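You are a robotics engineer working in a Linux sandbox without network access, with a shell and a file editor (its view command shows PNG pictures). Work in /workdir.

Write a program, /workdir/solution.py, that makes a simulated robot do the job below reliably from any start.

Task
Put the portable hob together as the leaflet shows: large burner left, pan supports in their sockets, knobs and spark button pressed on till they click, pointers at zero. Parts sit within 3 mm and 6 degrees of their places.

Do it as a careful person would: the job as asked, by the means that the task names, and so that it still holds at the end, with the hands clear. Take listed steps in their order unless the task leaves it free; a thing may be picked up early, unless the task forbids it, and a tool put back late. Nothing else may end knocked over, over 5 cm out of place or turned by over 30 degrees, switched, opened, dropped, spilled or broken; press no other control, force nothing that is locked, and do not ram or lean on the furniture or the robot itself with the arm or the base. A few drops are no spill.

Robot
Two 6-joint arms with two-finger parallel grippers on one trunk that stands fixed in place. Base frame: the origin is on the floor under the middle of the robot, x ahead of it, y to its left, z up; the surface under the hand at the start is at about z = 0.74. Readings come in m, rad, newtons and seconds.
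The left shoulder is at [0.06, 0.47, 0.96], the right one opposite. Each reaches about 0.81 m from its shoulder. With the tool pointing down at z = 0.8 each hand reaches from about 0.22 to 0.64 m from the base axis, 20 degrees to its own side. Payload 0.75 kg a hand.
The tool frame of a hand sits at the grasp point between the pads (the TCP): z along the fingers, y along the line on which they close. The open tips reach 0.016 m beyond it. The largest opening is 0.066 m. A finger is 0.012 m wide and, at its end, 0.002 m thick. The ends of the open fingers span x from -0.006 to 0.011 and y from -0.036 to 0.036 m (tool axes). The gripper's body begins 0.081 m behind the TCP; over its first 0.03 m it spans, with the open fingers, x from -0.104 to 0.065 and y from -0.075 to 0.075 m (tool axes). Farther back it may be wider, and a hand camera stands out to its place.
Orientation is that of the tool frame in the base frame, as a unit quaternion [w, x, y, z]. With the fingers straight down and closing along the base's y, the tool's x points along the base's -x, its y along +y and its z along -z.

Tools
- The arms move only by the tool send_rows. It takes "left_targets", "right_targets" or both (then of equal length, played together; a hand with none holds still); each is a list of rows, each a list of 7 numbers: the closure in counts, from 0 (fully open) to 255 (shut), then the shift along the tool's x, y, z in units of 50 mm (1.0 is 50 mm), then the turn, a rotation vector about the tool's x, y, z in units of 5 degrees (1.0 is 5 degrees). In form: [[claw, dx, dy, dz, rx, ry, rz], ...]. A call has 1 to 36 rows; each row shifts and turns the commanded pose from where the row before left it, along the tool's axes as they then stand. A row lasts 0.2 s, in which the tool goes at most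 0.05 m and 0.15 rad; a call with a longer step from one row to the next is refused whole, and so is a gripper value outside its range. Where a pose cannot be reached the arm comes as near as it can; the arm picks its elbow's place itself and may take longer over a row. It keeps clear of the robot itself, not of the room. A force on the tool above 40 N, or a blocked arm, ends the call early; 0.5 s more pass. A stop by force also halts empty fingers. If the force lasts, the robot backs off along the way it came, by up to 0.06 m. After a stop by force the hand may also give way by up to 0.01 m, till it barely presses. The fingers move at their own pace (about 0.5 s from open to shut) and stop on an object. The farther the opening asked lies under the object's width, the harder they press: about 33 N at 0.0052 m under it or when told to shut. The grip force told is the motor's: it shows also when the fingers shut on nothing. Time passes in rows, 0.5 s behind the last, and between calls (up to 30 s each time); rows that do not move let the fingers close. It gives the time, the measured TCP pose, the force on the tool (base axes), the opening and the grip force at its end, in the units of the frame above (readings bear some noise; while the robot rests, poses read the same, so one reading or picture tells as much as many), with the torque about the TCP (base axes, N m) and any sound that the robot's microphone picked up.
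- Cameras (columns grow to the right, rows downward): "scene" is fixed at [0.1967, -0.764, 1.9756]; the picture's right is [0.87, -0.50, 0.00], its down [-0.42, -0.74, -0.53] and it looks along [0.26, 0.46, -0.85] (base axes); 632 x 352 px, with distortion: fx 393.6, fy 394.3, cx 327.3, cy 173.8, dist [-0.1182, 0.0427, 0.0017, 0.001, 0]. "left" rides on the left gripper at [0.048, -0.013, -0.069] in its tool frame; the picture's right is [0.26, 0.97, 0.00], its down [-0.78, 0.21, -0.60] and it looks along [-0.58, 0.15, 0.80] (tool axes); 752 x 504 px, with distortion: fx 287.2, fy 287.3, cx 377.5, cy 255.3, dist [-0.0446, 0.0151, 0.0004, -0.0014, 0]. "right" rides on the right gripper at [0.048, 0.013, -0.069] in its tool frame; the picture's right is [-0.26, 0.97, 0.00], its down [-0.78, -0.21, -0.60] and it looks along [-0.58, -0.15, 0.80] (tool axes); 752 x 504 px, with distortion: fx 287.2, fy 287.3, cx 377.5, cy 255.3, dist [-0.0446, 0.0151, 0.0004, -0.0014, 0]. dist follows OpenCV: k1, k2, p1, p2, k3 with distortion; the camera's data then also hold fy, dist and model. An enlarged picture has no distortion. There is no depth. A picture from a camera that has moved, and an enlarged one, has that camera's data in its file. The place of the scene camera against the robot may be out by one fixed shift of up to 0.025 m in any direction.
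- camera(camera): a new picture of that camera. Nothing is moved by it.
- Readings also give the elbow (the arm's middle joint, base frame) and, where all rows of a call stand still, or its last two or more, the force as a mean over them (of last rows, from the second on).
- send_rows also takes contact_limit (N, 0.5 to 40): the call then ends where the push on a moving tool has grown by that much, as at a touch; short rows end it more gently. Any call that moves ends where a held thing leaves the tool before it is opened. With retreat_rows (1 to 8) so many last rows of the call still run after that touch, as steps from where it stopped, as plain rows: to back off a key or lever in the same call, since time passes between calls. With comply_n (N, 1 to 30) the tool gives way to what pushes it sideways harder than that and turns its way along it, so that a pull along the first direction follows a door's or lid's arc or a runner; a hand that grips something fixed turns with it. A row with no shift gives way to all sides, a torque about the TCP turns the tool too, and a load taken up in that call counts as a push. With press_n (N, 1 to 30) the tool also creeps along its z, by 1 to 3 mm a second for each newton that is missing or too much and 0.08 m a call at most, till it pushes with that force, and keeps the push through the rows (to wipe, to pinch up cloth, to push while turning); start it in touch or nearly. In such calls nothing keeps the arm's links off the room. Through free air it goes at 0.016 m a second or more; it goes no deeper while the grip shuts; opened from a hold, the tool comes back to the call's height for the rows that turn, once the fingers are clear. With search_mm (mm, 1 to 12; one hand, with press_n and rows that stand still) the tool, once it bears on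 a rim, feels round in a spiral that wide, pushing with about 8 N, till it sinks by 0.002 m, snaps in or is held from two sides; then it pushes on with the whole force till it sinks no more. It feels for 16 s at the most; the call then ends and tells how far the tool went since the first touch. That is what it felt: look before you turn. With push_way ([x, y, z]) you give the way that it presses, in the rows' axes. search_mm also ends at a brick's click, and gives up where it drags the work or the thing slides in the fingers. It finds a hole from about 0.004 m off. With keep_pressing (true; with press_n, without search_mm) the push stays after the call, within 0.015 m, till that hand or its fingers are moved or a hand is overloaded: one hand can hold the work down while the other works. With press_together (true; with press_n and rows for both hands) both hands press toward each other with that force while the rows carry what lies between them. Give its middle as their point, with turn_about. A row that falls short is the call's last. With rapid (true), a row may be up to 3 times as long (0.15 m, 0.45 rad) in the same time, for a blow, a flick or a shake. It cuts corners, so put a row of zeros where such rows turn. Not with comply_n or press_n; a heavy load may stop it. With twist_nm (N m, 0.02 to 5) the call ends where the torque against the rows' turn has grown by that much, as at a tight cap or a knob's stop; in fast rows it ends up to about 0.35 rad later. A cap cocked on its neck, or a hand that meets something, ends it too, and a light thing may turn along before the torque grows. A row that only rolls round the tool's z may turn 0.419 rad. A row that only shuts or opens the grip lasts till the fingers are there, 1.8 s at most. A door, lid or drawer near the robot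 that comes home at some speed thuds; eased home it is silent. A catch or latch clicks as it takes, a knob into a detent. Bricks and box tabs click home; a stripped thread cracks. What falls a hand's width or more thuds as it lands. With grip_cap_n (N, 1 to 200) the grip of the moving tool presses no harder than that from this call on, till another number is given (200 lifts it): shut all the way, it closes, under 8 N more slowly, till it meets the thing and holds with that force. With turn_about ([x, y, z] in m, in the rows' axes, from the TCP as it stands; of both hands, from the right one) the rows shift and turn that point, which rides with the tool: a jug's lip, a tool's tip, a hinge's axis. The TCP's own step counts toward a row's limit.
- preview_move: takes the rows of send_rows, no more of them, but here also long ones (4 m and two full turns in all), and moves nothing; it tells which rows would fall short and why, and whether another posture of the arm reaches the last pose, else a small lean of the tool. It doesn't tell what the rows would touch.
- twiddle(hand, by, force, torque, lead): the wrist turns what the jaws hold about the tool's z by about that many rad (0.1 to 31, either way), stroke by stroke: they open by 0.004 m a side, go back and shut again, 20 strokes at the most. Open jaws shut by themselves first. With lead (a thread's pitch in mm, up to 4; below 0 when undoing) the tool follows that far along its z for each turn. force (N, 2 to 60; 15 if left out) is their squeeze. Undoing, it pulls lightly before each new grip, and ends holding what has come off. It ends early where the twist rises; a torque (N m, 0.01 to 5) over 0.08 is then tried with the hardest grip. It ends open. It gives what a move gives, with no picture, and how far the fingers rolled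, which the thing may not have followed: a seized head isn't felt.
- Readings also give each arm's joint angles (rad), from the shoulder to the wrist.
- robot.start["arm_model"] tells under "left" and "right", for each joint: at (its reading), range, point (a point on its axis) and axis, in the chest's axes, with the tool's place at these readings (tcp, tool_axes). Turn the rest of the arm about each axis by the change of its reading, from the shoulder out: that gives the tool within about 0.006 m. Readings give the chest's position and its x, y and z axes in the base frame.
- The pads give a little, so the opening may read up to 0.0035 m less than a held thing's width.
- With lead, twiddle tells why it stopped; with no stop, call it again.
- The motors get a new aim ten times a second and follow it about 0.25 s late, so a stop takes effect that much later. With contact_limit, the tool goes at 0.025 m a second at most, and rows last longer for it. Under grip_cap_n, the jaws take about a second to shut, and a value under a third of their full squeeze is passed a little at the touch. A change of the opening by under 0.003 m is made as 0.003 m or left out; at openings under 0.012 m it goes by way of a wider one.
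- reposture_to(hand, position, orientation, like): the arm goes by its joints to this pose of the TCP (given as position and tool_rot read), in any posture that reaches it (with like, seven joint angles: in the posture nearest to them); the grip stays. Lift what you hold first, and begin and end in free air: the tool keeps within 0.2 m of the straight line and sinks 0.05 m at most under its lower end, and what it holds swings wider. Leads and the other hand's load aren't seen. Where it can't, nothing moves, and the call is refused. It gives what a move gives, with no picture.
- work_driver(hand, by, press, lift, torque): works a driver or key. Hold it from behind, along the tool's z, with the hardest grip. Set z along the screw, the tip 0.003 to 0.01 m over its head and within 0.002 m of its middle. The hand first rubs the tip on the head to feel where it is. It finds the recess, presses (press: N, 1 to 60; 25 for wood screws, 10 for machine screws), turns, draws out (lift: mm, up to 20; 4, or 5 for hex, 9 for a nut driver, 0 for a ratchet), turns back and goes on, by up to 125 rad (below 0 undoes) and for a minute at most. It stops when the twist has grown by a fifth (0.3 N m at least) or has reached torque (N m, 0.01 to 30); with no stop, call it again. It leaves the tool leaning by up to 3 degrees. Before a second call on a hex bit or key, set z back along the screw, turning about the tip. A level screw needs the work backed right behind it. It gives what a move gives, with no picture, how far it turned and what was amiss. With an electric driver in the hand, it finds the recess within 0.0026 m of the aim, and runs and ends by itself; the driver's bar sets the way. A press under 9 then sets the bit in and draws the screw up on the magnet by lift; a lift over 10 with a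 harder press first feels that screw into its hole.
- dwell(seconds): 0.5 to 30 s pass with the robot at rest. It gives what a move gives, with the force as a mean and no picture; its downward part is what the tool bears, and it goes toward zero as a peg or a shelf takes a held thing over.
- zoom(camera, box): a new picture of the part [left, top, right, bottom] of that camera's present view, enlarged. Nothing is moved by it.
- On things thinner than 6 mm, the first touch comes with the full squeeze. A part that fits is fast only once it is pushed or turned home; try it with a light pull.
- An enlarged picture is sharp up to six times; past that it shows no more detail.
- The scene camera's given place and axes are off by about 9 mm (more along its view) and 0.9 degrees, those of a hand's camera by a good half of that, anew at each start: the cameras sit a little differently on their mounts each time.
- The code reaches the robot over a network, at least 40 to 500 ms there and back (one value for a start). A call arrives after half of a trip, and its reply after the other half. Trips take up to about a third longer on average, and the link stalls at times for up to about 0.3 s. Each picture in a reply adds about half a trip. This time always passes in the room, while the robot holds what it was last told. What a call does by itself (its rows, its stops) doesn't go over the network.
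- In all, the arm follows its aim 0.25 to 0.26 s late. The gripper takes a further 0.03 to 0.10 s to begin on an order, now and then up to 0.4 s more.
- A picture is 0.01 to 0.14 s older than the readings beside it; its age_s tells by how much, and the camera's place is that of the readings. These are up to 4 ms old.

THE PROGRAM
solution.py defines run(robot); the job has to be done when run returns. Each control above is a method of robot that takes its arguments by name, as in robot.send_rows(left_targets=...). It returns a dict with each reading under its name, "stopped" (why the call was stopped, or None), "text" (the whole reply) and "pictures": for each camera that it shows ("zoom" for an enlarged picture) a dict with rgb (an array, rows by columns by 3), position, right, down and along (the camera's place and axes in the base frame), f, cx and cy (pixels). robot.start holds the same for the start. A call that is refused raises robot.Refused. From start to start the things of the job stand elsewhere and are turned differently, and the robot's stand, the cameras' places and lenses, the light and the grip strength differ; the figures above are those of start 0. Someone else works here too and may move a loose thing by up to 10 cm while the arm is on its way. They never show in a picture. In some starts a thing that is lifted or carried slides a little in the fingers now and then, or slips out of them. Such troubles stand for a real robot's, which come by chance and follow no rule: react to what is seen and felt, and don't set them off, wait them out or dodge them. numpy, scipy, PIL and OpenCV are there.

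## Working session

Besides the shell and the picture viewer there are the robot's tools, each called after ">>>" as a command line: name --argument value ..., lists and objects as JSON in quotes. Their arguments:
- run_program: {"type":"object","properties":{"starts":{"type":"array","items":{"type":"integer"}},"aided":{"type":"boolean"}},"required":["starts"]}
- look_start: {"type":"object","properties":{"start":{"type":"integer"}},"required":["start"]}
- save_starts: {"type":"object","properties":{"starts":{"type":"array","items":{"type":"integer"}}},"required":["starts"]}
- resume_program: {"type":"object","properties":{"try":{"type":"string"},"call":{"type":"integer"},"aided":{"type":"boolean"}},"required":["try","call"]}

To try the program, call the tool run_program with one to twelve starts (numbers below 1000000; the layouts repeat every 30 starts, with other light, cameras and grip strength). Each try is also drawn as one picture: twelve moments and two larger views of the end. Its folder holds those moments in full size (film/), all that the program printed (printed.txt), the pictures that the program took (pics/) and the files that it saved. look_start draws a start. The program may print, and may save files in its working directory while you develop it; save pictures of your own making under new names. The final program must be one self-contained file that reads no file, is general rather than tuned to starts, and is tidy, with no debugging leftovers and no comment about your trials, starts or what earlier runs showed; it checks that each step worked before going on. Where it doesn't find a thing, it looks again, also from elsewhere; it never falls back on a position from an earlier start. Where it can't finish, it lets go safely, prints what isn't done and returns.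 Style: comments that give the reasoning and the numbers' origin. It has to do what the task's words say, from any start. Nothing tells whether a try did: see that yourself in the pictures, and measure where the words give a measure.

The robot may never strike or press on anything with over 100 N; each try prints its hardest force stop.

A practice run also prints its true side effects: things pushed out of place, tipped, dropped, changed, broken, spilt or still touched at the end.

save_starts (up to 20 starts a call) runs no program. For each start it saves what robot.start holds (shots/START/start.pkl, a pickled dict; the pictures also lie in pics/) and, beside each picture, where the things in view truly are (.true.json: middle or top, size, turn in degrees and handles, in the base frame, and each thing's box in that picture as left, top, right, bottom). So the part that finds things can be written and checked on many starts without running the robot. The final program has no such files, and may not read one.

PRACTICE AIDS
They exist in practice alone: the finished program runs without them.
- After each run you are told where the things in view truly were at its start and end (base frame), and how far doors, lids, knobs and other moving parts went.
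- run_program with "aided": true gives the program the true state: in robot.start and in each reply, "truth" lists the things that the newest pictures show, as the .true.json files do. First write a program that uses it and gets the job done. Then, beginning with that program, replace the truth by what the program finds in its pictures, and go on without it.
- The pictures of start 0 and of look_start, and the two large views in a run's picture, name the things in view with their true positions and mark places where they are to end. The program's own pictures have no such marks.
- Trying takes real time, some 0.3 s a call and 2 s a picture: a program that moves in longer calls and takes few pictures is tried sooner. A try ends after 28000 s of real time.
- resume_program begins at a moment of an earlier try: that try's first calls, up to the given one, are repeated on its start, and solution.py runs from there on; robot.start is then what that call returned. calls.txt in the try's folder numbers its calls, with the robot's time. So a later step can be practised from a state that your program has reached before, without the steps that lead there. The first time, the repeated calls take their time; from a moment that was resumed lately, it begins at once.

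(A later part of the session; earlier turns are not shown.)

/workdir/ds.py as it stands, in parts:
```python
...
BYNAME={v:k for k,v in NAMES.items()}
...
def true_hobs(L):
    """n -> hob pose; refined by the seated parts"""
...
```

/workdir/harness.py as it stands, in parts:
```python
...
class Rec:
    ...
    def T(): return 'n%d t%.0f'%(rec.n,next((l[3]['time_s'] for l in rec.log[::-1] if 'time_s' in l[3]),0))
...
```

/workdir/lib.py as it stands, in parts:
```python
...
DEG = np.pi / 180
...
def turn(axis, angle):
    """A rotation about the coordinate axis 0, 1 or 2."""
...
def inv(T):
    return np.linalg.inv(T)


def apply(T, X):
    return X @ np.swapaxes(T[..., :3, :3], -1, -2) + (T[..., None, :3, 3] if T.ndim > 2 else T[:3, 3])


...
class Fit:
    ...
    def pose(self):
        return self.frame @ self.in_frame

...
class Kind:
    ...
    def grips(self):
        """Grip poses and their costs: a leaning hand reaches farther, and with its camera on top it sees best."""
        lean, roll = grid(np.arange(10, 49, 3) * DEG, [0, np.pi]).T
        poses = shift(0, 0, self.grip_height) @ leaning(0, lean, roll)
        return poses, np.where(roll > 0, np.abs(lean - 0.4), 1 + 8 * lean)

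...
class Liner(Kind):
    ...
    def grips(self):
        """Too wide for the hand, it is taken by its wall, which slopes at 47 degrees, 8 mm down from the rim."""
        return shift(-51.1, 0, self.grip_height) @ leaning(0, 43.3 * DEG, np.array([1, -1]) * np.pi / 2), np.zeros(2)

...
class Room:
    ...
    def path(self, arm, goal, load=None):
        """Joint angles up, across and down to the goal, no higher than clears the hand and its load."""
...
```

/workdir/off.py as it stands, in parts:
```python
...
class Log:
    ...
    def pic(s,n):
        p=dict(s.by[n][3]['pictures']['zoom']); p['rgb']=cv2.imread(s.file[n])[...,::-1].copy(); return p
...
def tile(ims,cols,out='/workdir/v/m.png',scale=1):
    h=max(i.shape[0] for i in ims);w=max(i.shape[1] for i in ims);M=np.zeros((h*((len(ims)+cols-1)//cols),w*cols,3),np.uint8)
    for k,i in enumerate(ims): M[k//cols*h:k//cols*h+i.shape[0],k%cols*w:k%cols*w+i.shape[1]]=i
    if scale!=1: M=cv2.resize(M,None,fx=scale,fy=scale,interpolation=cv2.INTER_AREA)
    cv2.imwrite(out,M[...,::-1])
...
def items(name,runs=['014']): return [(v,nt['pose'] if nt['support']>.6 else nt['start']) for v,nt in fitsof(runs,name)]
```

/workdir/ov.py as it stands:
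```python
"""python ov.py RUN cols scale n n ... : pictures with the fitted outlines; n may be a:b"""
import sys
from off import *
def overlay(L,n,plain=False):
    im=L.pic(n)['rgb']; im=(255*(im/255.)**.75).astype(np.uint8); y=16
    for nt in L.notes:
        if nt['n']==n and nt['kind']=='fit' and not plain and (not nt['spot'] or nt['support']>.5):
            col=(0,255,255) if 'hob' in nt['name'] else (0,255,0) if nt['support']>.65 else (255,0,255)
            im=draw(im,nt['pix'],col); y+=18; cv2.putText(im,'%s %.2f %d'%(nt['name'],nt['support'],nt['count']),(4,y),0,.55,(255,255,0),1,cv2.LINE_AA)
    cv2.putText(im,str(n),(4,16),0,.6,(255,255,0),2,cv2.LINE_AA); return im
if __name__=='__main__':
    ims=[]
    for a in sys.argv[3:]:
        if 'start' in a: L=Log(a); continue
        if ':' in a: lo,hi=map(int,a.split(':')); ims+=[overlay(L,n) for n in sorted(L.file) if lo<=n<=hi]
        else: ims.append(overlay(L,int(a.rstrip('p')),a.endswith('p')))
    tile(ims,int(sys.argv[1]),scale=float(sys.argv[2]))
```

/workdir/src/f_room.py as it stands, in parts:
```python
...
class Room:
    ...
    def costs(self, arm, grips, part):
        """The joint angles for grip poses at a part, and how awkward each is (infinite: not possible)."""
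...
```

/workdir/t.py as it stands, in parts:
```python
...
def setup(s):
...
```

View /workdir/v/m.png

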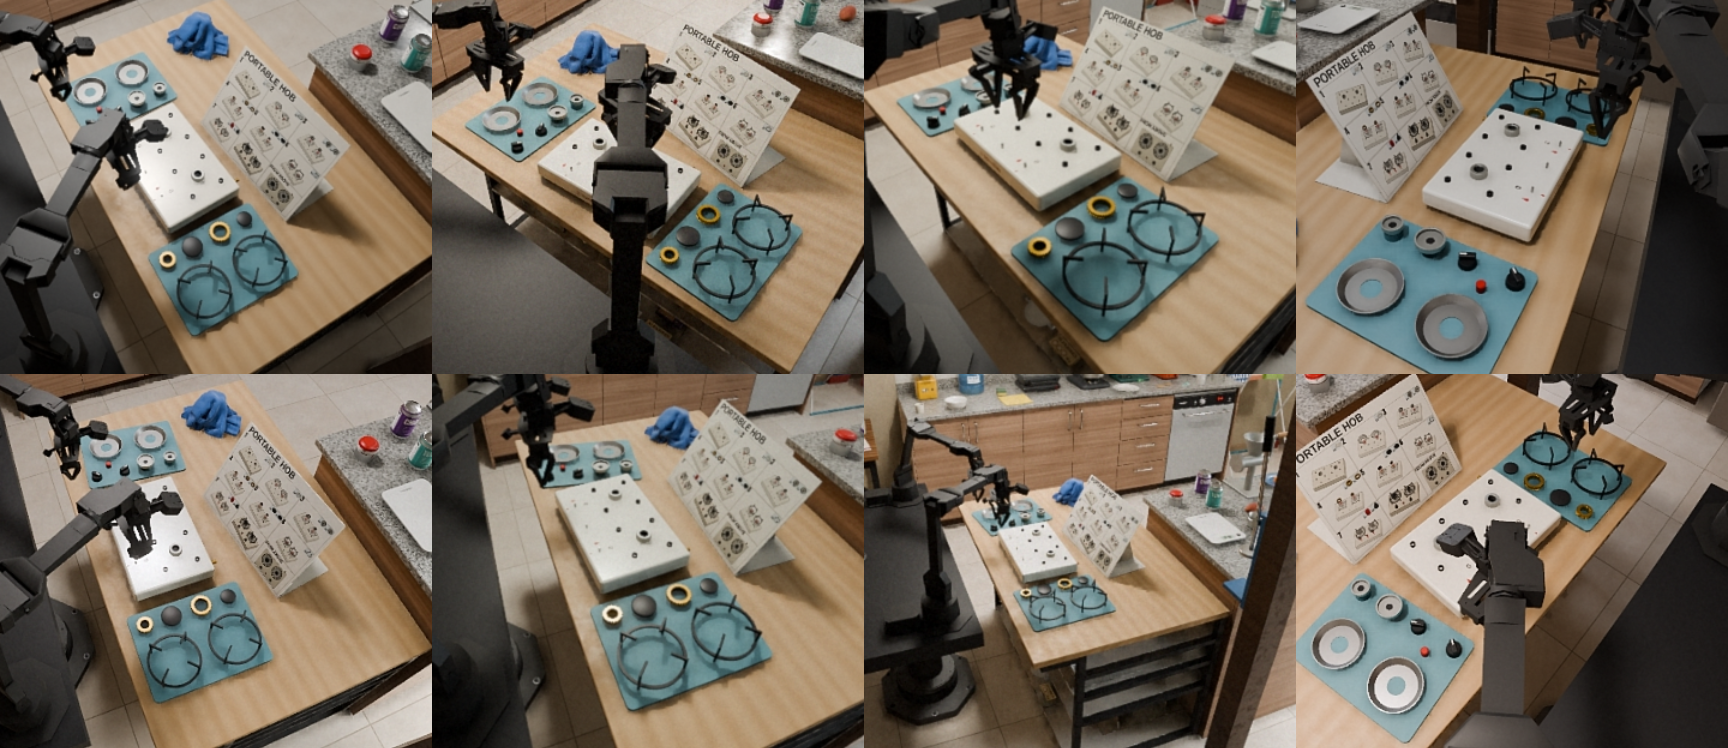

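```bash
cd /workdir && python - <<'EOF'
from ds import *
for d in sorted(glob.glob('runs/01[67]*')):
    L=Log(d); TH=true_hobs(L); H=TH[min(TH)]; T={}
    for l in L.log:
        for t in l[3].get('truth') or []:
            if t['name'] not in BYNAME and 'board' not in t['name'] and t['name']!='portable hob': T[t['name']]=(apply(inv(H),np.array(t['centre'])*1e3).round(),t.get('yaw'),t.get('size')) if 'centre' in t else t
    print(d,H[:2,3].round(),T)
EOF
python - <<'EOF'
import sys; sys.path.insert(0,'/workdir')
import os; os.chdir('/workdir')
from t import *
for s in (27,13):
    arms,room=setup(s); print([a.shoulder for a in arms],room.hob[:3,3]); print([(p.name,p.pose[:3,3].round()) for p in room.parts])
print([setup(s)[0][0].shoulder.round() for s in range(30)])
EOF
```

```text
runs/016_start0 [ 587. -104.] {'portable hob leaflet': (array([ 237., -108.,   76.]), -85.0, [0.42, 0.193, 0.265]), 'blue school t-shirt': (array([331., 414., -25.]), None, None)}
runs/016_start1 [ 552. -107.] {'portable hob leaflet': (array([299., -85.,  76.]), -95.0, [0.42, 0.193, 0.265]), 'blue school t-shirt': (array([333., 443., -25.]), None, None)}
runs/016_start2 [ 585. -108.] {'portable hob leaflet': (array([255., -79.,  76.]), -91.0, [0.42, 0.193, 0.265]), 'blue school t-shirt': (array([321., 429., -25.]), None, None)}
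runs/016_start3 [ 598. -105.] {'portable hob leaflet': (array([246., -74.,  76.]), -89.0, [0.42, 0.193, 0.265]), 'blue school t-shirt': (array([317., 418., -25.]), None, None)}
runs/016_start4 [ 568. -107.] {'portable hob leaflet': (array([ 263., -101.,   76.]), -89.0, [0.42, 0.193, 0.265]), 'blue school t-shirt': (array([348., 419., -25.]), None, None)}
runs/016_start5 [ 587. -110.] {'portable hob leaflet': (array([258., -76.,  76.]), -91.0, [0.42, 0.193, 0.265]), 'blue school t-shirt': (array([313., 434., -25.]), None, None)}
runs/016_start6 [ 584. -104.] {'portable hob leaflet': (array([241., -23.,  76.]), -92.0, [0.42, 0.193, 0.265]), 'blue school t-shirt': (array([301., 438., -25.]), None, None)}
runs/016_start7 [ 547. -105.] {'portable hob leaflet': (array([ 290., -102.,   76.]), -103.0, [0.42, 0.193, 0.265]), 'blue school t-shirt': (array([371., 414., -25.]), None, None)}
runs/017_start1 [ 552. -107.] {'portable hob leaflet': (array([300., -83.,  76.]), -95.0, [0.42, 0.193, 0.265]), 'blue school t-shirt': (array([331., 444., -25.]), None, None)}
runs/017_start10 [ 573. -105.] {'portable hob leaflet': (array([251.,  24.,  76.]), -91.0, [0.42, 0.193, 0.265]), 'blue school t-shirt': (array([329., 428., -25.]), None, None)}
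runs/017_start11 [ 581. -102.] {'portable hob leaflet': (array([246., -75.,  76.]), -92.0, [0.42, 0.193, 0.265]), 'blue school t-shirt': (array([320., 426., -25.]), None, None)}
runs/017_start5 [ 587. -110.] {'portable hob leaflet': (array([258., -76.,  76.]), -91.0, [0.42, 0.193, 0.265]), 'blue school t-shirt': (array([313., 434., -25.]), None, None)}
runs/017_start8 [ 592. -105.] {'portable hob leaflet': (array([243., -72.,  76.]), -93.0, [0.42, 0.193, 0.265]), 'blue school t-shirt': (array([306., 431., -25.]), None, None)}
runs/017_start9 [ 598. -111.] {'portable hob leaflet': (array([230., -58.,  76.]), -87.0, [0.42, 0.193, 0.265])}
[array([ 60. , 470. , 960.1]), array([  60. , -470. ,  960.1])] [ 590.98 -105.91  797.  ]
[('right drip liner', array([448., 281., 748.])), ('left drip liner', array([606., 303., 748.])), ('small burner head', array([663., 184., 749.])), ('large burner head', array([578., 173., 749.])), ('large flame ring', array([ 567., -358.,  748.])), ('small flame ring', array([ 402., -358.,  748.])), ('large burner cap', array([ 479., -358.,  748.])), ('small burner cap', array([ 649., -358.,  748.])), ('left pan support', array([ 442., -482.,  748.])), ('right pan support', array([ 612., -482.,  748.])), ('right knob', array([505., 158., 748.])), ('spark button', array([452., 191., 748.])), ('left knob', array([411., 145., 748.]))]
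[array([ 60., 470., 960.]), array([  60., -470.,  960.])] [ 526.98 -152.91  797.  ]
[('right drip liner', array([434., 258., 748.])), ('left drip liner', array([593., 250., 748.])), ('small burner head', array([627., 123., 749.])), ('large burner head', array([542., 128., 749.])), ('large flame ring', array([ 517., -408.,  748.])), ('small flame ring', array([ 352., -408.,  748.])), ('large burner cap', array([ 429., -408.,  748.])), ('small burner cap', array([ 599., -408.,  748.])), ('left pan support', array([ 392., -532.,  748.])), ('right pan support', array([ 562., -532.,  748.])), ('right knob', array([467., 126., 748.])), ('spark button', array([422., 169., 748.])), ('left knob', array([372., 131., 748.]))]
[array([ 60., 470., 960.]), array([ 60., 470., 960.]), array([ 60., 470., 960.]), array([ 60., 470., 960.]), array([ 60., 470., 960.]), array([ 60., 470., 960.]), array([ 60., 470., 960.]), array([ 60., 470., 960.]), array([ 60., 470., 960.]), array([ 60., 470., 960.]), array([ 60., 470., 960.]), array([ 60., 470., 960.]), array([ 60., 470., 960.]), array([ 60., 470., 960.]), array([ 60., 470., 960.]), array([ 60., 470., 960.]), array([ 60., 470., 960.]), array([ 60., 470., 960.]), array([ 60., 470., 960.]), array([ 60., 470., 960.]), array([ 60., 470., 960.]), array([ 60., 470., 960.]), array([ 60., 470., 960.]), array([ 60., 470., 960.]), array([ 60., 470., 960.]), array([ 60., 470., 960.]), array([ 60., 470., 960.]), array([ 60., 470., 960.]), array([ 60., 470., 960.]), array([ 60., 470., 960.])]
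```

```bash
cd /workdir && cat > e9.py <<'EOF'
from t import *
for s in range(30):
    arms,room=setup(s); out=[]
    for p in room.parts:
        if p.name=='left pan support':
            k=p.kind; holds,eff=k.grips(); H=turn(2,np.arange(4)*np.pi/2)@holds[:,None]
            q,c=room.costs(arms[1],room.hob@p.seat@turn(2,np.pi/4)@H,p); q0,c0=room.costs(arms[1],p.pose@H,p)
            print(s,room.hob[:2,3].round(),'goal',[(round(np.arccos(-holds[i][2,2])/DEG),'top' if holds[i][2,0]>0 else 'bot',round(c[i].min(),1),round(q[i,c[i].argmin(),2],2),round(c0[i].min(),1)) for i in range(len(holds)) if np.isfinite(c[i]).any()])
        p.pose=room.hob@p.seat@turn(2,np.pi/4*isinstance(p.kind,Support))
EOF
python e9.py | sed 's/np.float64//g' | cut -c1-260; grep -n "seat" src/f_room.py | head; grep -n "Support" src/g_job.py src/f_room.py
```

```text
0 [ 587. -105.] goal [(20, 'bot', (1.5), (0.72), (1.1)), (20, 'top', (1.5), (0.77), (1.1)), (25, 'bot', (1.4), (0.91), (1.1)), (25, 'top', (1.4), (0.95), (1.1)), (30, 'bot', (1.3), (1.06), (1.1)), (30, 'top', (1.3), (1.09), (1.1))]
1 [ 552. -107.] goal [(10, 'bot', (2.2), (0.48), (1.1)), (15, 'bot', (1.5), (0.76), (1.1)), (20, 'bot', (1.3), (0.95), (1.1)), (25, 'bot', (1.3), (1.1), (1.1)), (30, 'bot', (1.3), (1.23), (1.1))]
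2 [ 584. -109.] goal [(20, 'bot', (1.5), (0.75), (1.1)), (25, 'bot', (1.4), (0.94), (1.1)), (30, 'bot', (1.3), (1.09), (1.1)), (30, 'top', (1.3), (1.12), (1.1))]
3 [ 598. -105.] goal [(20, 'bot', (1.8), (0.59), (1.1)), (20, 'top', (1.6), (0.65), (1.1)), (25, 'bot', (1.4), (0.82), (1.1)), (25, 'top', (1.4), (0.86), (1.1)), (30, 'bot', (1.4), (0.99), (1.1)), (30, 'top', (1.3), (1.02), (1.1))]
4 [ 568. -108.] goal [(15, 'bot', (1.6), (0.68), (1.1)), (20, 'bot', (1.4), (0.89), (1.1)), (25, 'bot', (1.3), (1.05), (1.1)), (30, 'bot', (1.3), (1.18), (1.1)), (30, 'top', (1.3), (1.21), (1.1))]
5 [ 587. -110.] goal [(20, 'bot', (1.5), (0.72), (1.1)), (25, 'bot', (1.4), (0.92), (1.1)), (30, 'bot', (1.3), (1.07), (1.1))]
6 [ 584. -104.] goal [(20, 'bot', (1.6), (0.68), (1.1)), (25, 'bot', (1.4), (0.89), (1.1)), (30, 'bot', (1.3), (1.04), (1.1))]
7 [ 546. -105.] goal [(10, 'bot', (1.7), (0.61), (1.1)), (15, 'bot', (1.4), (0.85), (1.1)), (20, 'bot', (1.3), (1.02), (1.1)), (25, 'bot', (1.3), (1.16), (1.1)), (30, 'bot', (1.3), (1.28), (1.1))]
8 [ 592. -105.] goal [(20, 'bot', (1.7), (0.63), (1.1)), (25, 'bot', (1.4), (0.85), (1.1)), (30, 'bot', (1.3), (1.01), (1.1))]
9 [ 598. -111.] goal [(20, 'bot', (1.7), (0.63), (1.1)), (25, 'bot', (1.4), (0.85), (1.1)), (25, 'top', (1.4), (0.89), (1.1)), (30, 'bot', (1.3), (1.01), (1.1)), (30, 'top', (1.3), (1.04), (1.1))]
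10 [ 573. -105.] goal [(15, 'bot', (1.9), (0.56), (1.1)), (20, 'bot', (1.4), (0.81), (1.1)), (25, 'bot', (1.3), (0.99), (1.1)), (30, 'bot', (1.3), (1.13), (1.1))]
11 [ 580. -102.] goal [(20, 'bot', (1.5), (0.73), (1.1)), (25, 'bot', (1.4), (0.92), (1.1)), (30, 'bot', (1.3), (1.07), (1.1))]
12 [ 573. -105.] goal [(15, 'bot', (1.9), (0.56), (1.1)), (20, 'bot', (1.4), (0.81), (1.1)), (25, 'bot', (1.3), (0.99), (1.1)), (30, 'bot', (1.3), (1.13), (1.1))]
13 [ 527. -153.] goal [(0, 'bot', (1.6), (0.67), (1.1)), (5, 'bot', (1.3), (0.88), (1.1)), (10, 'bot', (1.3), (1.05), (1.1)), (15, 'bot', (1.2), (1.19), (1.1)), (20, 'bot', (1.2), (1.31), (1.1)), (25, 'bot', (1.2), (1.42), (1.1)), (30, 'bot', (1.3), (1.52), (1
14 [ 573. -105.] goal [(15, 'bot', (1.9), (0.56), (1.1)), (20, 'bot', (1.4), (0.81), (1.1)), (25, 'bot', (1.3), (0.99), (1.1)), (30, 'bot', (1.3), (1.13), (1.1))]
15 [556. -99.] goal [(15, 'bot', (1.6), (0.68), (1.1)), (20, 'bot', (1.4), (0.89), (1.1)), (25, 'bot', (1.3), (1.05), (1.1)), (30, 'bot', (1.3), (1.18), (1.1))]
16 [ 570. -103.] goal [(15, 'bot', (1.8), (0.57), (1.1)), (20, 'bot', (1.4), (0.82), (1.1)), (25, 'bot', (1.3), (0.99), (1.1)), (30, 'bot', (1.3), (1.13), (1.1))]
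17 [ 566. -106.] goal [(15, 'bot', (1.6), (0.64), (1.1)), (20, 'bot', (1.4), (0.86), (1.1)), (25, 'bot', (1.3), (1.03), (1.1)), (30, 'bot', (1.3), (1.16), (1.1))]
18 [ 593. -108.] goal [(20, 'bot', (1.6), (0.66), (1.1)), (25, 'bot', (1.4), (0.87), (1.1)), (30, 'bot', (1.3), (1.03), (1.1)), (30, 'top', (1.3), (1.06), (1.1))]
19 [ 568. -110.] goal [(15, 'bot', (1.6), (0.66), (1.1)), (20, 'bot', (1.4), (0.88), (1.1)), (25, 'bot', (1.3), (1.04), (1.1)), (30, 'bot', (1.3), (1.17), (1.1))]
20 [ 592. -110.] goal [(20, 'bot', (1.6), (0.67), (1.1)), (25, 'bot', (1.4), (0.88), (1.1)), (30, 'bot', (1.3), (1.04), (1.1))]
21 [ 540. -103.] goal [(10, 'bot', (1.6), (0.67), (1.1)), (15, 'bot', (1.4), (0.88), (1.1)), (20, 'bot', (1.3), (1.05), (1.1)), (25, 'bot', (1.3), (1.18), (1.1)), (30, 'bot', (1.3), (1.3), (1.1))]
22 [ 581. -106.] goal [(15, 'bot', (2.1), (0.49), (1.1)), (20, 'bot', (1.5), (0.77), (1.1)), (25, 'bot', (1.4), (0.96), (1.1)), (25, 'top', (1.3), (0.99), (1.1)), (30, 'bot', (1.3), (1.1), (1.1)), (30, 'top', (1.3), (1.13), (1.1))]
23 [ 573. -105.] goal [(15, 'bot', (1.9), (0.55), (1.1)), (20, 'bot', (1.4), (0.81), (1.1)), (25, 'bot', (1.3), (0.99), (1.1)), (30, 'bot', (1.3), (1.13), (1.1))]
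24 [ 573. -105.] goal [(15, 'bot', (1.9), (0.55), (1.1)), (20, 'bot', (1.4), (0.81), (1.1)), (25, 'bot', (1.3), (0.99), (1.1)), (30, 'bot', (1.3), (1.13), (1.1))]
25 [ 573. -105.] goal [(15, 'bot', (1.9), (0.56), (1.1)), (20, 'bot', (1.4), (0.81), (1.1)), (25, 'bot', (1.3), (0.99), (1.1)), (30, 'bot', (1.3), (1.13), (1.1))]
26 [ 573. -105.] goal [(15, 'bot', (1.9), (0.56), (1.1)), (20, 'bot', (1.4), (0.81), (1.1)), (25, 'bot', (1.3), (0.99), (1.1)), (30, 'bot', (1.3), (1.13), (1.1))]
27 [ 591. -106.] goal [(20, 'bot', (1.7), (0.62), (1.1)), (25, 'bot', (1.4), (0.85), (1.1)), (30, 'bot', (1.3), (1.01), (1.1))]
28 [ 563. -101.] goal [(15, 'bot', (1.7), (0.63), (1.1)), (20, 'bot', (1.4), (0.86), (1.1)), (25, 'bot', (1.3), (1.03), (1.1)), (30, 'bot', (1.3), (1.16), (1.1))]
29 [561. -99.] goal [(15, 'bot', (1.7), (0.63), (1.1)), (20, 'bot', (1.4), (0.85), (1.1)), (25, 'bot', (1.3), (1.02), (1.1)), (30, 'bot', (1.3), (1.16), (1.1))]
18:    """One piece of the kit: its seat in the hob's frame, and its pose when it was last seen."""
21:        self.name, self.kind, self.seat = name, kind, shift(x, y, z)
115:            return [twin.seat for twin in twins if twin.pose is None or norm((self.hob @ twin.seat - twin.pose)[:2, 3]) > 40]
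src/f_room.py:32:    liner, support, knob = Liner(), Support(), Knob()
```

```bash
cd /workdir && grep -n "GO_OVER\|SEATED? .* support" runs/017_start11/log.txt | tail -12 | cut -c1-120; python ov.py 2 1 017_start11 428p 438p 430p 289p 2>&1 | tail -1; grep -n "turn(2, np.pi / 4)\|pi / 4\|pi/4" src_016/*.py runs/015_start0/solution.py | head
```

```text
600:n374 t751 GO_OVER right [ 457. -190.  799.] True
605:n376 t754 GO_OVER right [ 457. -190.  799.] True
690:n425 t848 GO_OVER right [577. -10. 835.] True
697:n427 t850 GO_OVER right [577.  -9. 798.] True
701:n428 t850 SEATED? left pan support True [ 0.7  0.1 -0. ]
704:n429 t854 GO_OVER right [ 457. -100.  798.] True
711:n431 t857 GO_OVER right [457.  -9. 798.] True
718:n433 t860 GO_OVER right [ 578. -189.  835.] True
726:n435 t864 GO_OVER right [ 578. -189.  797.] True
732:n437 t867 GO_OVER right [ 578. -189.  797.] True
736:n438 t867 SEATED? right pan support True [1.8 0.2 0.2]
739:n439 t870 GO_OVER right [ 457. -189.  798.] True
KeyError: 'zoom'
src_016/f_room.py:128:                                             np.arange(8) * np.pi / 4, distances).T
runs/015_start0/solution.py:1108:                                             np.arange(8) * np.pi / 4, distances).T
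```

View /workdir/runs/017_start11/film.png

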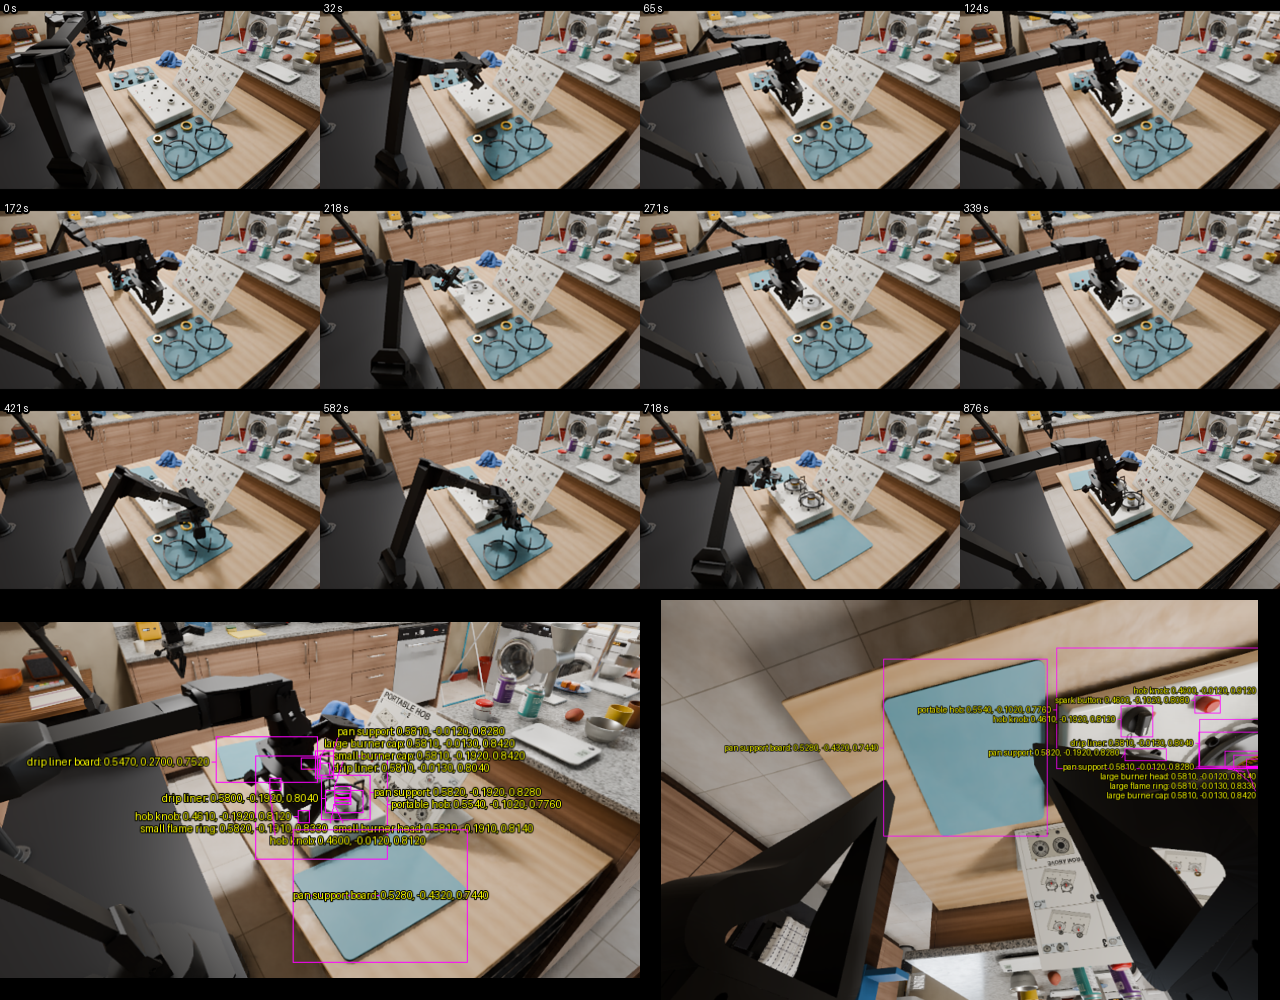

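```bash
cd /workdir && python ov.py 2 1 017_start11 428p 438p 426p 436p 2>&1 | tail -1
```

```text
(no output)
```

View /workdir/v/m.png

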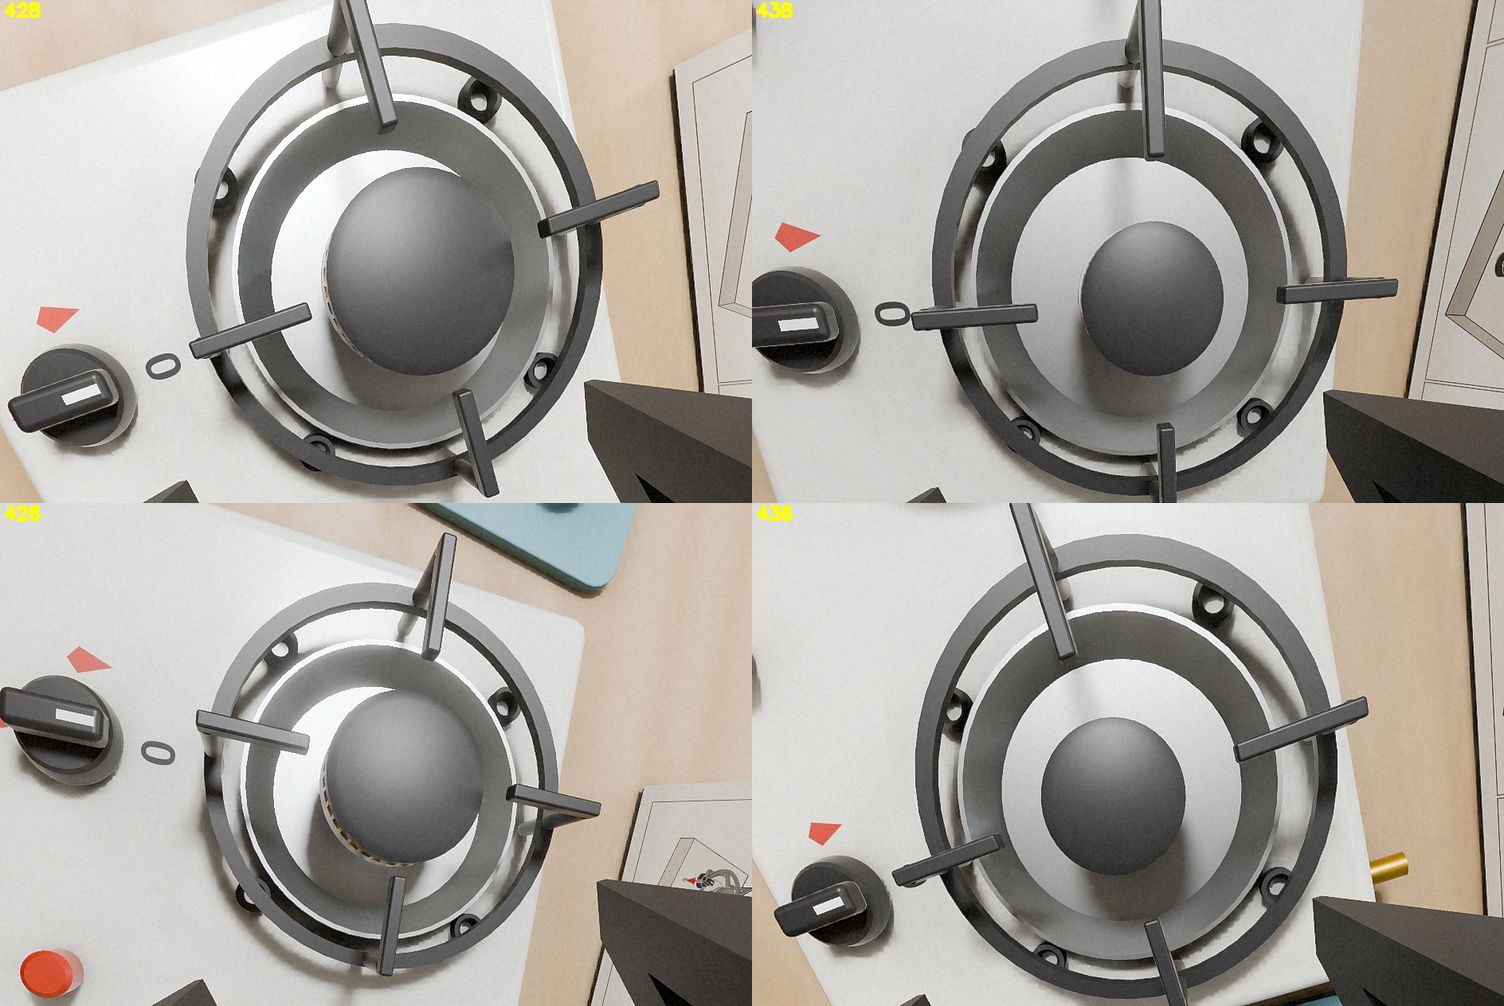

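```bash
cd /workdir && ls v | head -50; ls runs/002_start1/pics | head -30; ls runs/004_start13/pics | head -30; python - <<'EOF'
import json
t=json.load(open('/workdir/shots/0/pics/000_scene.true.json')); print({k:v for k,v in t.items() if k!='things'}); 
for x in t['things']: print(x)
EOF
```

```text
m.png
m2.png
000_left.json
000_left.png
000_right.json
000_right.png
000_scene.json
000_scene.png
000_left.json
000_left.png
000_right.json
000_right.png
000_scene.json
000_scene.png
001_zoom.json
001_zoom.png
002_zoom.json
002_zoom.png
003_zoom.json
003_zoom.png
004_zoom.json
004_zoom.png
005_zoom.json
005_zoom.png
006_zoom.json
006_zoom.png
007_zoom.json
007_zoom.png
008_right.json
008_right.png
{'time_s': 0.0}
{'name': 'portable hob', 'centre': [0.561, -0.106, 0.776], 'size': [0.37, 0.258, 0.073], 'yaw': -87.0, 'tilt': 0, 'foot_top_z': [0.74, 0.813], 'box': [281, 125, 379, 235]}
{'name': 'drip liner', 'centre': [0.457, 0.29, 0.755], 'size': [0.116, 0.113, 0.014], 'yaw': -89.0, 'tilt': 0, 'foot_top_z': [0.748, 0.762], 'box': [241, 104, 269, 126]}
{'name': 'large burner head', 'centre': [0.575, 0.168, 0.765], 'size': [0.058, 0.058, 0.033], 'yaw': -89.0, 'tilt': 0, 'foot_top_z': [0.749, 0.782], 'box': [287, 115, 301, 128]}
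{'name': 'large flame ring', 'centre': [0.567, -0.358, 0.756], 'size': [0.058, 0.058, 0.016], 'yaw': -90.0, 'tilt': 0, 'foot_top_z': [0.748, 0.764], 'box': [354, 224, 372, 242]}
{'name': 'large burner cap', 'centre': [0.479, -0.358, 0.754], 'size': [0.058, 0.058, 0.013], 'yaw': -90.0, 'tilt': 0, 'foot_top_z': [0.748, 0.761], 'box': [331, 237, 349, 255]}
{'name': 'pan support', 'centre': [0.442, -0.482, 0.779], 'size': [0.142, 0.142, 0.062], 'yaw': -90.0, 'tilt': 0, 'foot_top_z': [0.748, 0.81], 'box': [327, 256, 374, 307]}
{'name': 'drip liner', 'centre': [0.617, 0.294, 0.755], 'size': [0.116, 0.113, 0.014], 'yaw': -89.0, 'tilt': 0, 'foot_top_z': [0.748, 0.762], 'box': [275, 90, 304, 110]}
{'name': 'small burner head', 'centre': [0.66, 0.17, 0.765], 'size': [0.044, 0.044, 0.033], 'yaw': -89.0, 'tilt': 0, 'foot_top_z': [0.749, 0.782], 'box': [308, 108, 318, 118]}
{'name': 'small flame ring', 'centre': [0.402, -0.358, 0.756], 'size': [0.044, 0.044, 0.016], 'yaw': -90.0, 'tilt': 0, 'foot_top_z': [0.748, 0.764], 'box': [313, 249, 326, 264]}
{'name': 'small burner cap', 'centre': [0.649, -0.358, 0.754], 'size': [0.044, 0.044, 0.013], 'yaw': -90.0, 'tilt': 0, 'foot_top_z': [0.748, 0.761], 'box': [377, 216, 390, 229]}
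{'name': 'pan support', 'centre': [0.612, -0.482, 0.779], 'size': [0.142, 0.142, 0.062], 'yaw': -90.0, 'tilt': 0, 'foot_top_z': [0.748, 0.81], 'box': [373, 231, 420, 279]}
{'name': 'hob knob', 'centre': [0.5, 0.161, 0.761], 'size': [0.036, 0.034, 0.027], 'yaw': -64.0, 'tilt': 0, 'foot_top_z': [0.748, 0.775]}
{'name': 'hob knob', 'centre': [0.405, 0.159, 0.761], 'size': [0.036, 0.034, 0.027], 'yaw': -129.0, 'tilt': 0, 'foot_top_z': [0.748, 0.775], 'box': [251, 140, 260, 144]}
{'name': 'spark button', 'centre': [0.452, 0.2, 0.757], 'size': [0.018, 0.018, 0.018], 'yaw': -179.0, 'tilt': 0, 'foot_top_z': [0.748, 0.766]}
{'name': 'drip liner board', 'centre': [0.538, 0.247, 0.752], 'size': [0.25, 0.335, 0.024], 'yaw': -89.0, 'tilt': 0, 'foot_top_z': [0.74, 0.764], 'box': [230, 83, 327, 145]}
{'name': 'pan support board', 'centre': [0.527, -0.44, 0.744], 'size': [0.25, 0.335, 0.008], 'yaw': -90.0, 'tilt': 0, 'foot_top_z': [0.74, 0.748], 'box': [303, 209, 429, 320]}
```

```bash
cd /workdir && python - <<'EOF'
from off import *
tile([cv2.imread(f'runs/004_start13/pics/00{i}_zoom.png')[...,::-1] for i in range(1,7)],3,scale=.85)
EOF
```

```text
(no output)
```

View /workdir/v/m.png

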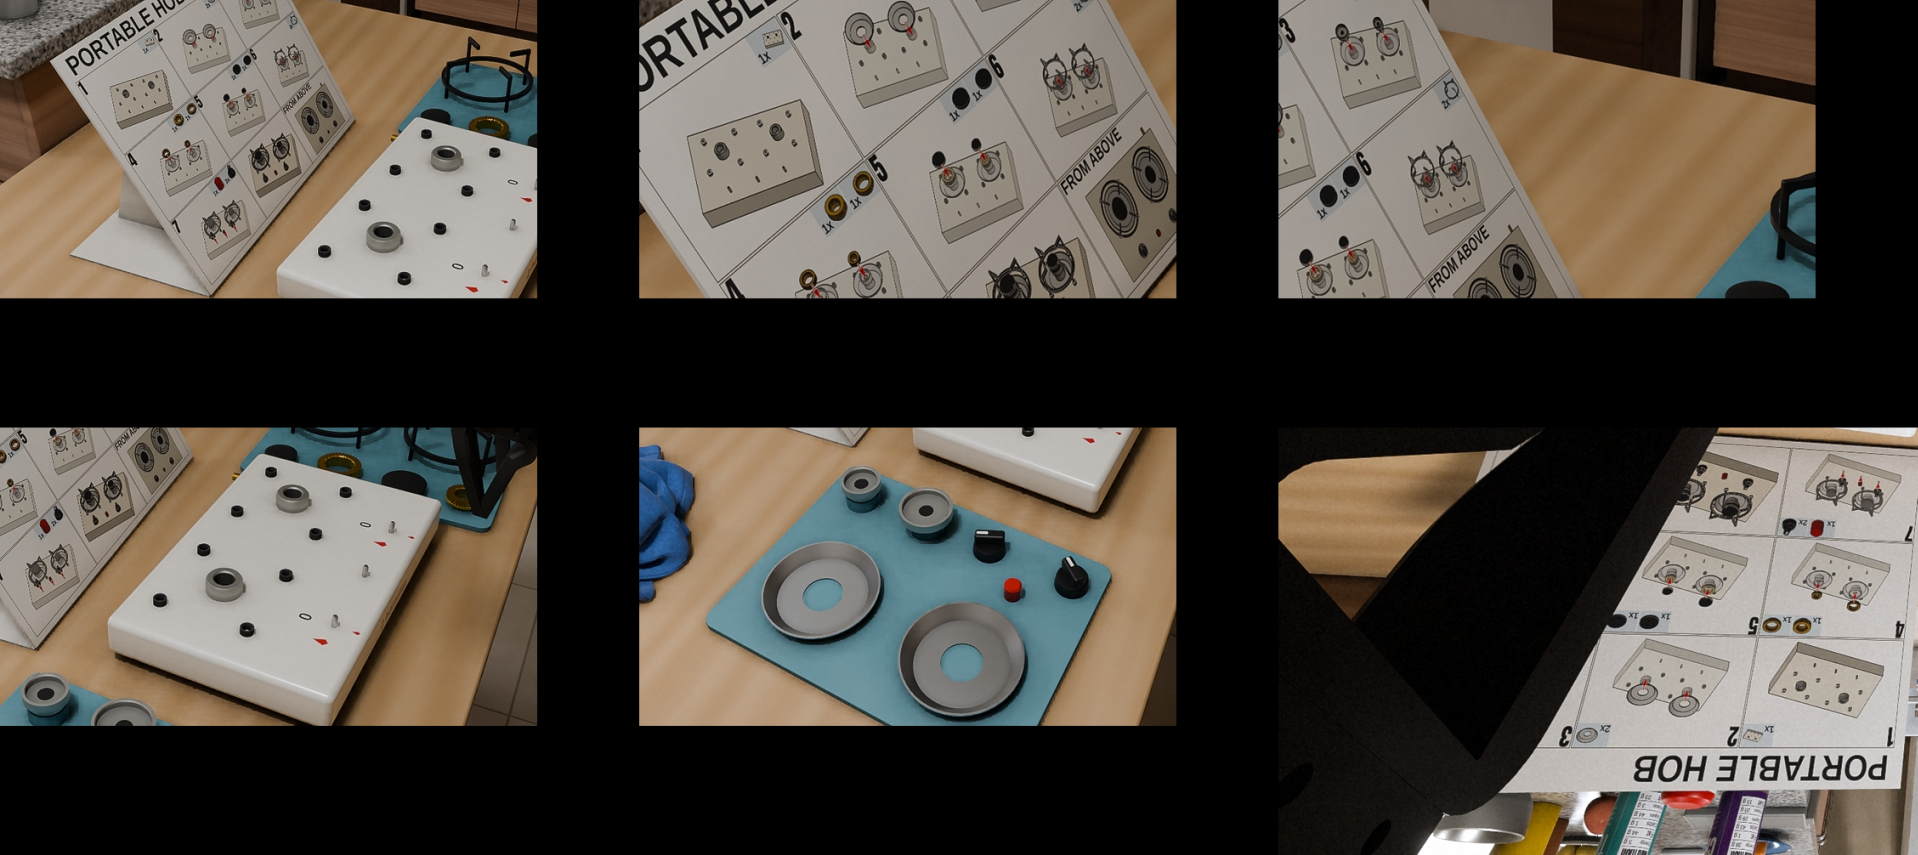

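```bash
cd /workdir && python - <<'EOF'
from off import *
def crop(L,n,box,k=3,g=.55):
    im=L.pic(n)['rgb'][box[1]:box[3],box[0]:box[2]]; im=cv2.resize(im,None,fx=k,fy=k,interpolation=cv2.INTER_CUBIC); return (255*(im/255.)**g).astype(np.uint8)
A=Log('017_start10'); B=Log('017_start11')
ims=[crop(A,125,(250,70,390,210)),crop(A,103,(170,30,310,170)),crop(B,438,(440,70,580,210)),crop(A,109,(410,230,550,370))]
# support feet while held
ns=[nt['n'] for nt in B.notes if nt['kind']=='fit' and nt['name']=='Support71' and nt.get('held')]; print(ns)
tile(ims,4,out='v/m2.png')
EOF
python ov.py 3 0.8 017_start11 269:300 2>&1 | tail -1
```

```text
[280, 282, 284, 286, 288, 290, 292, 294, 296, 298, 311, 313, 315, 317, 319, 321, 323]
```

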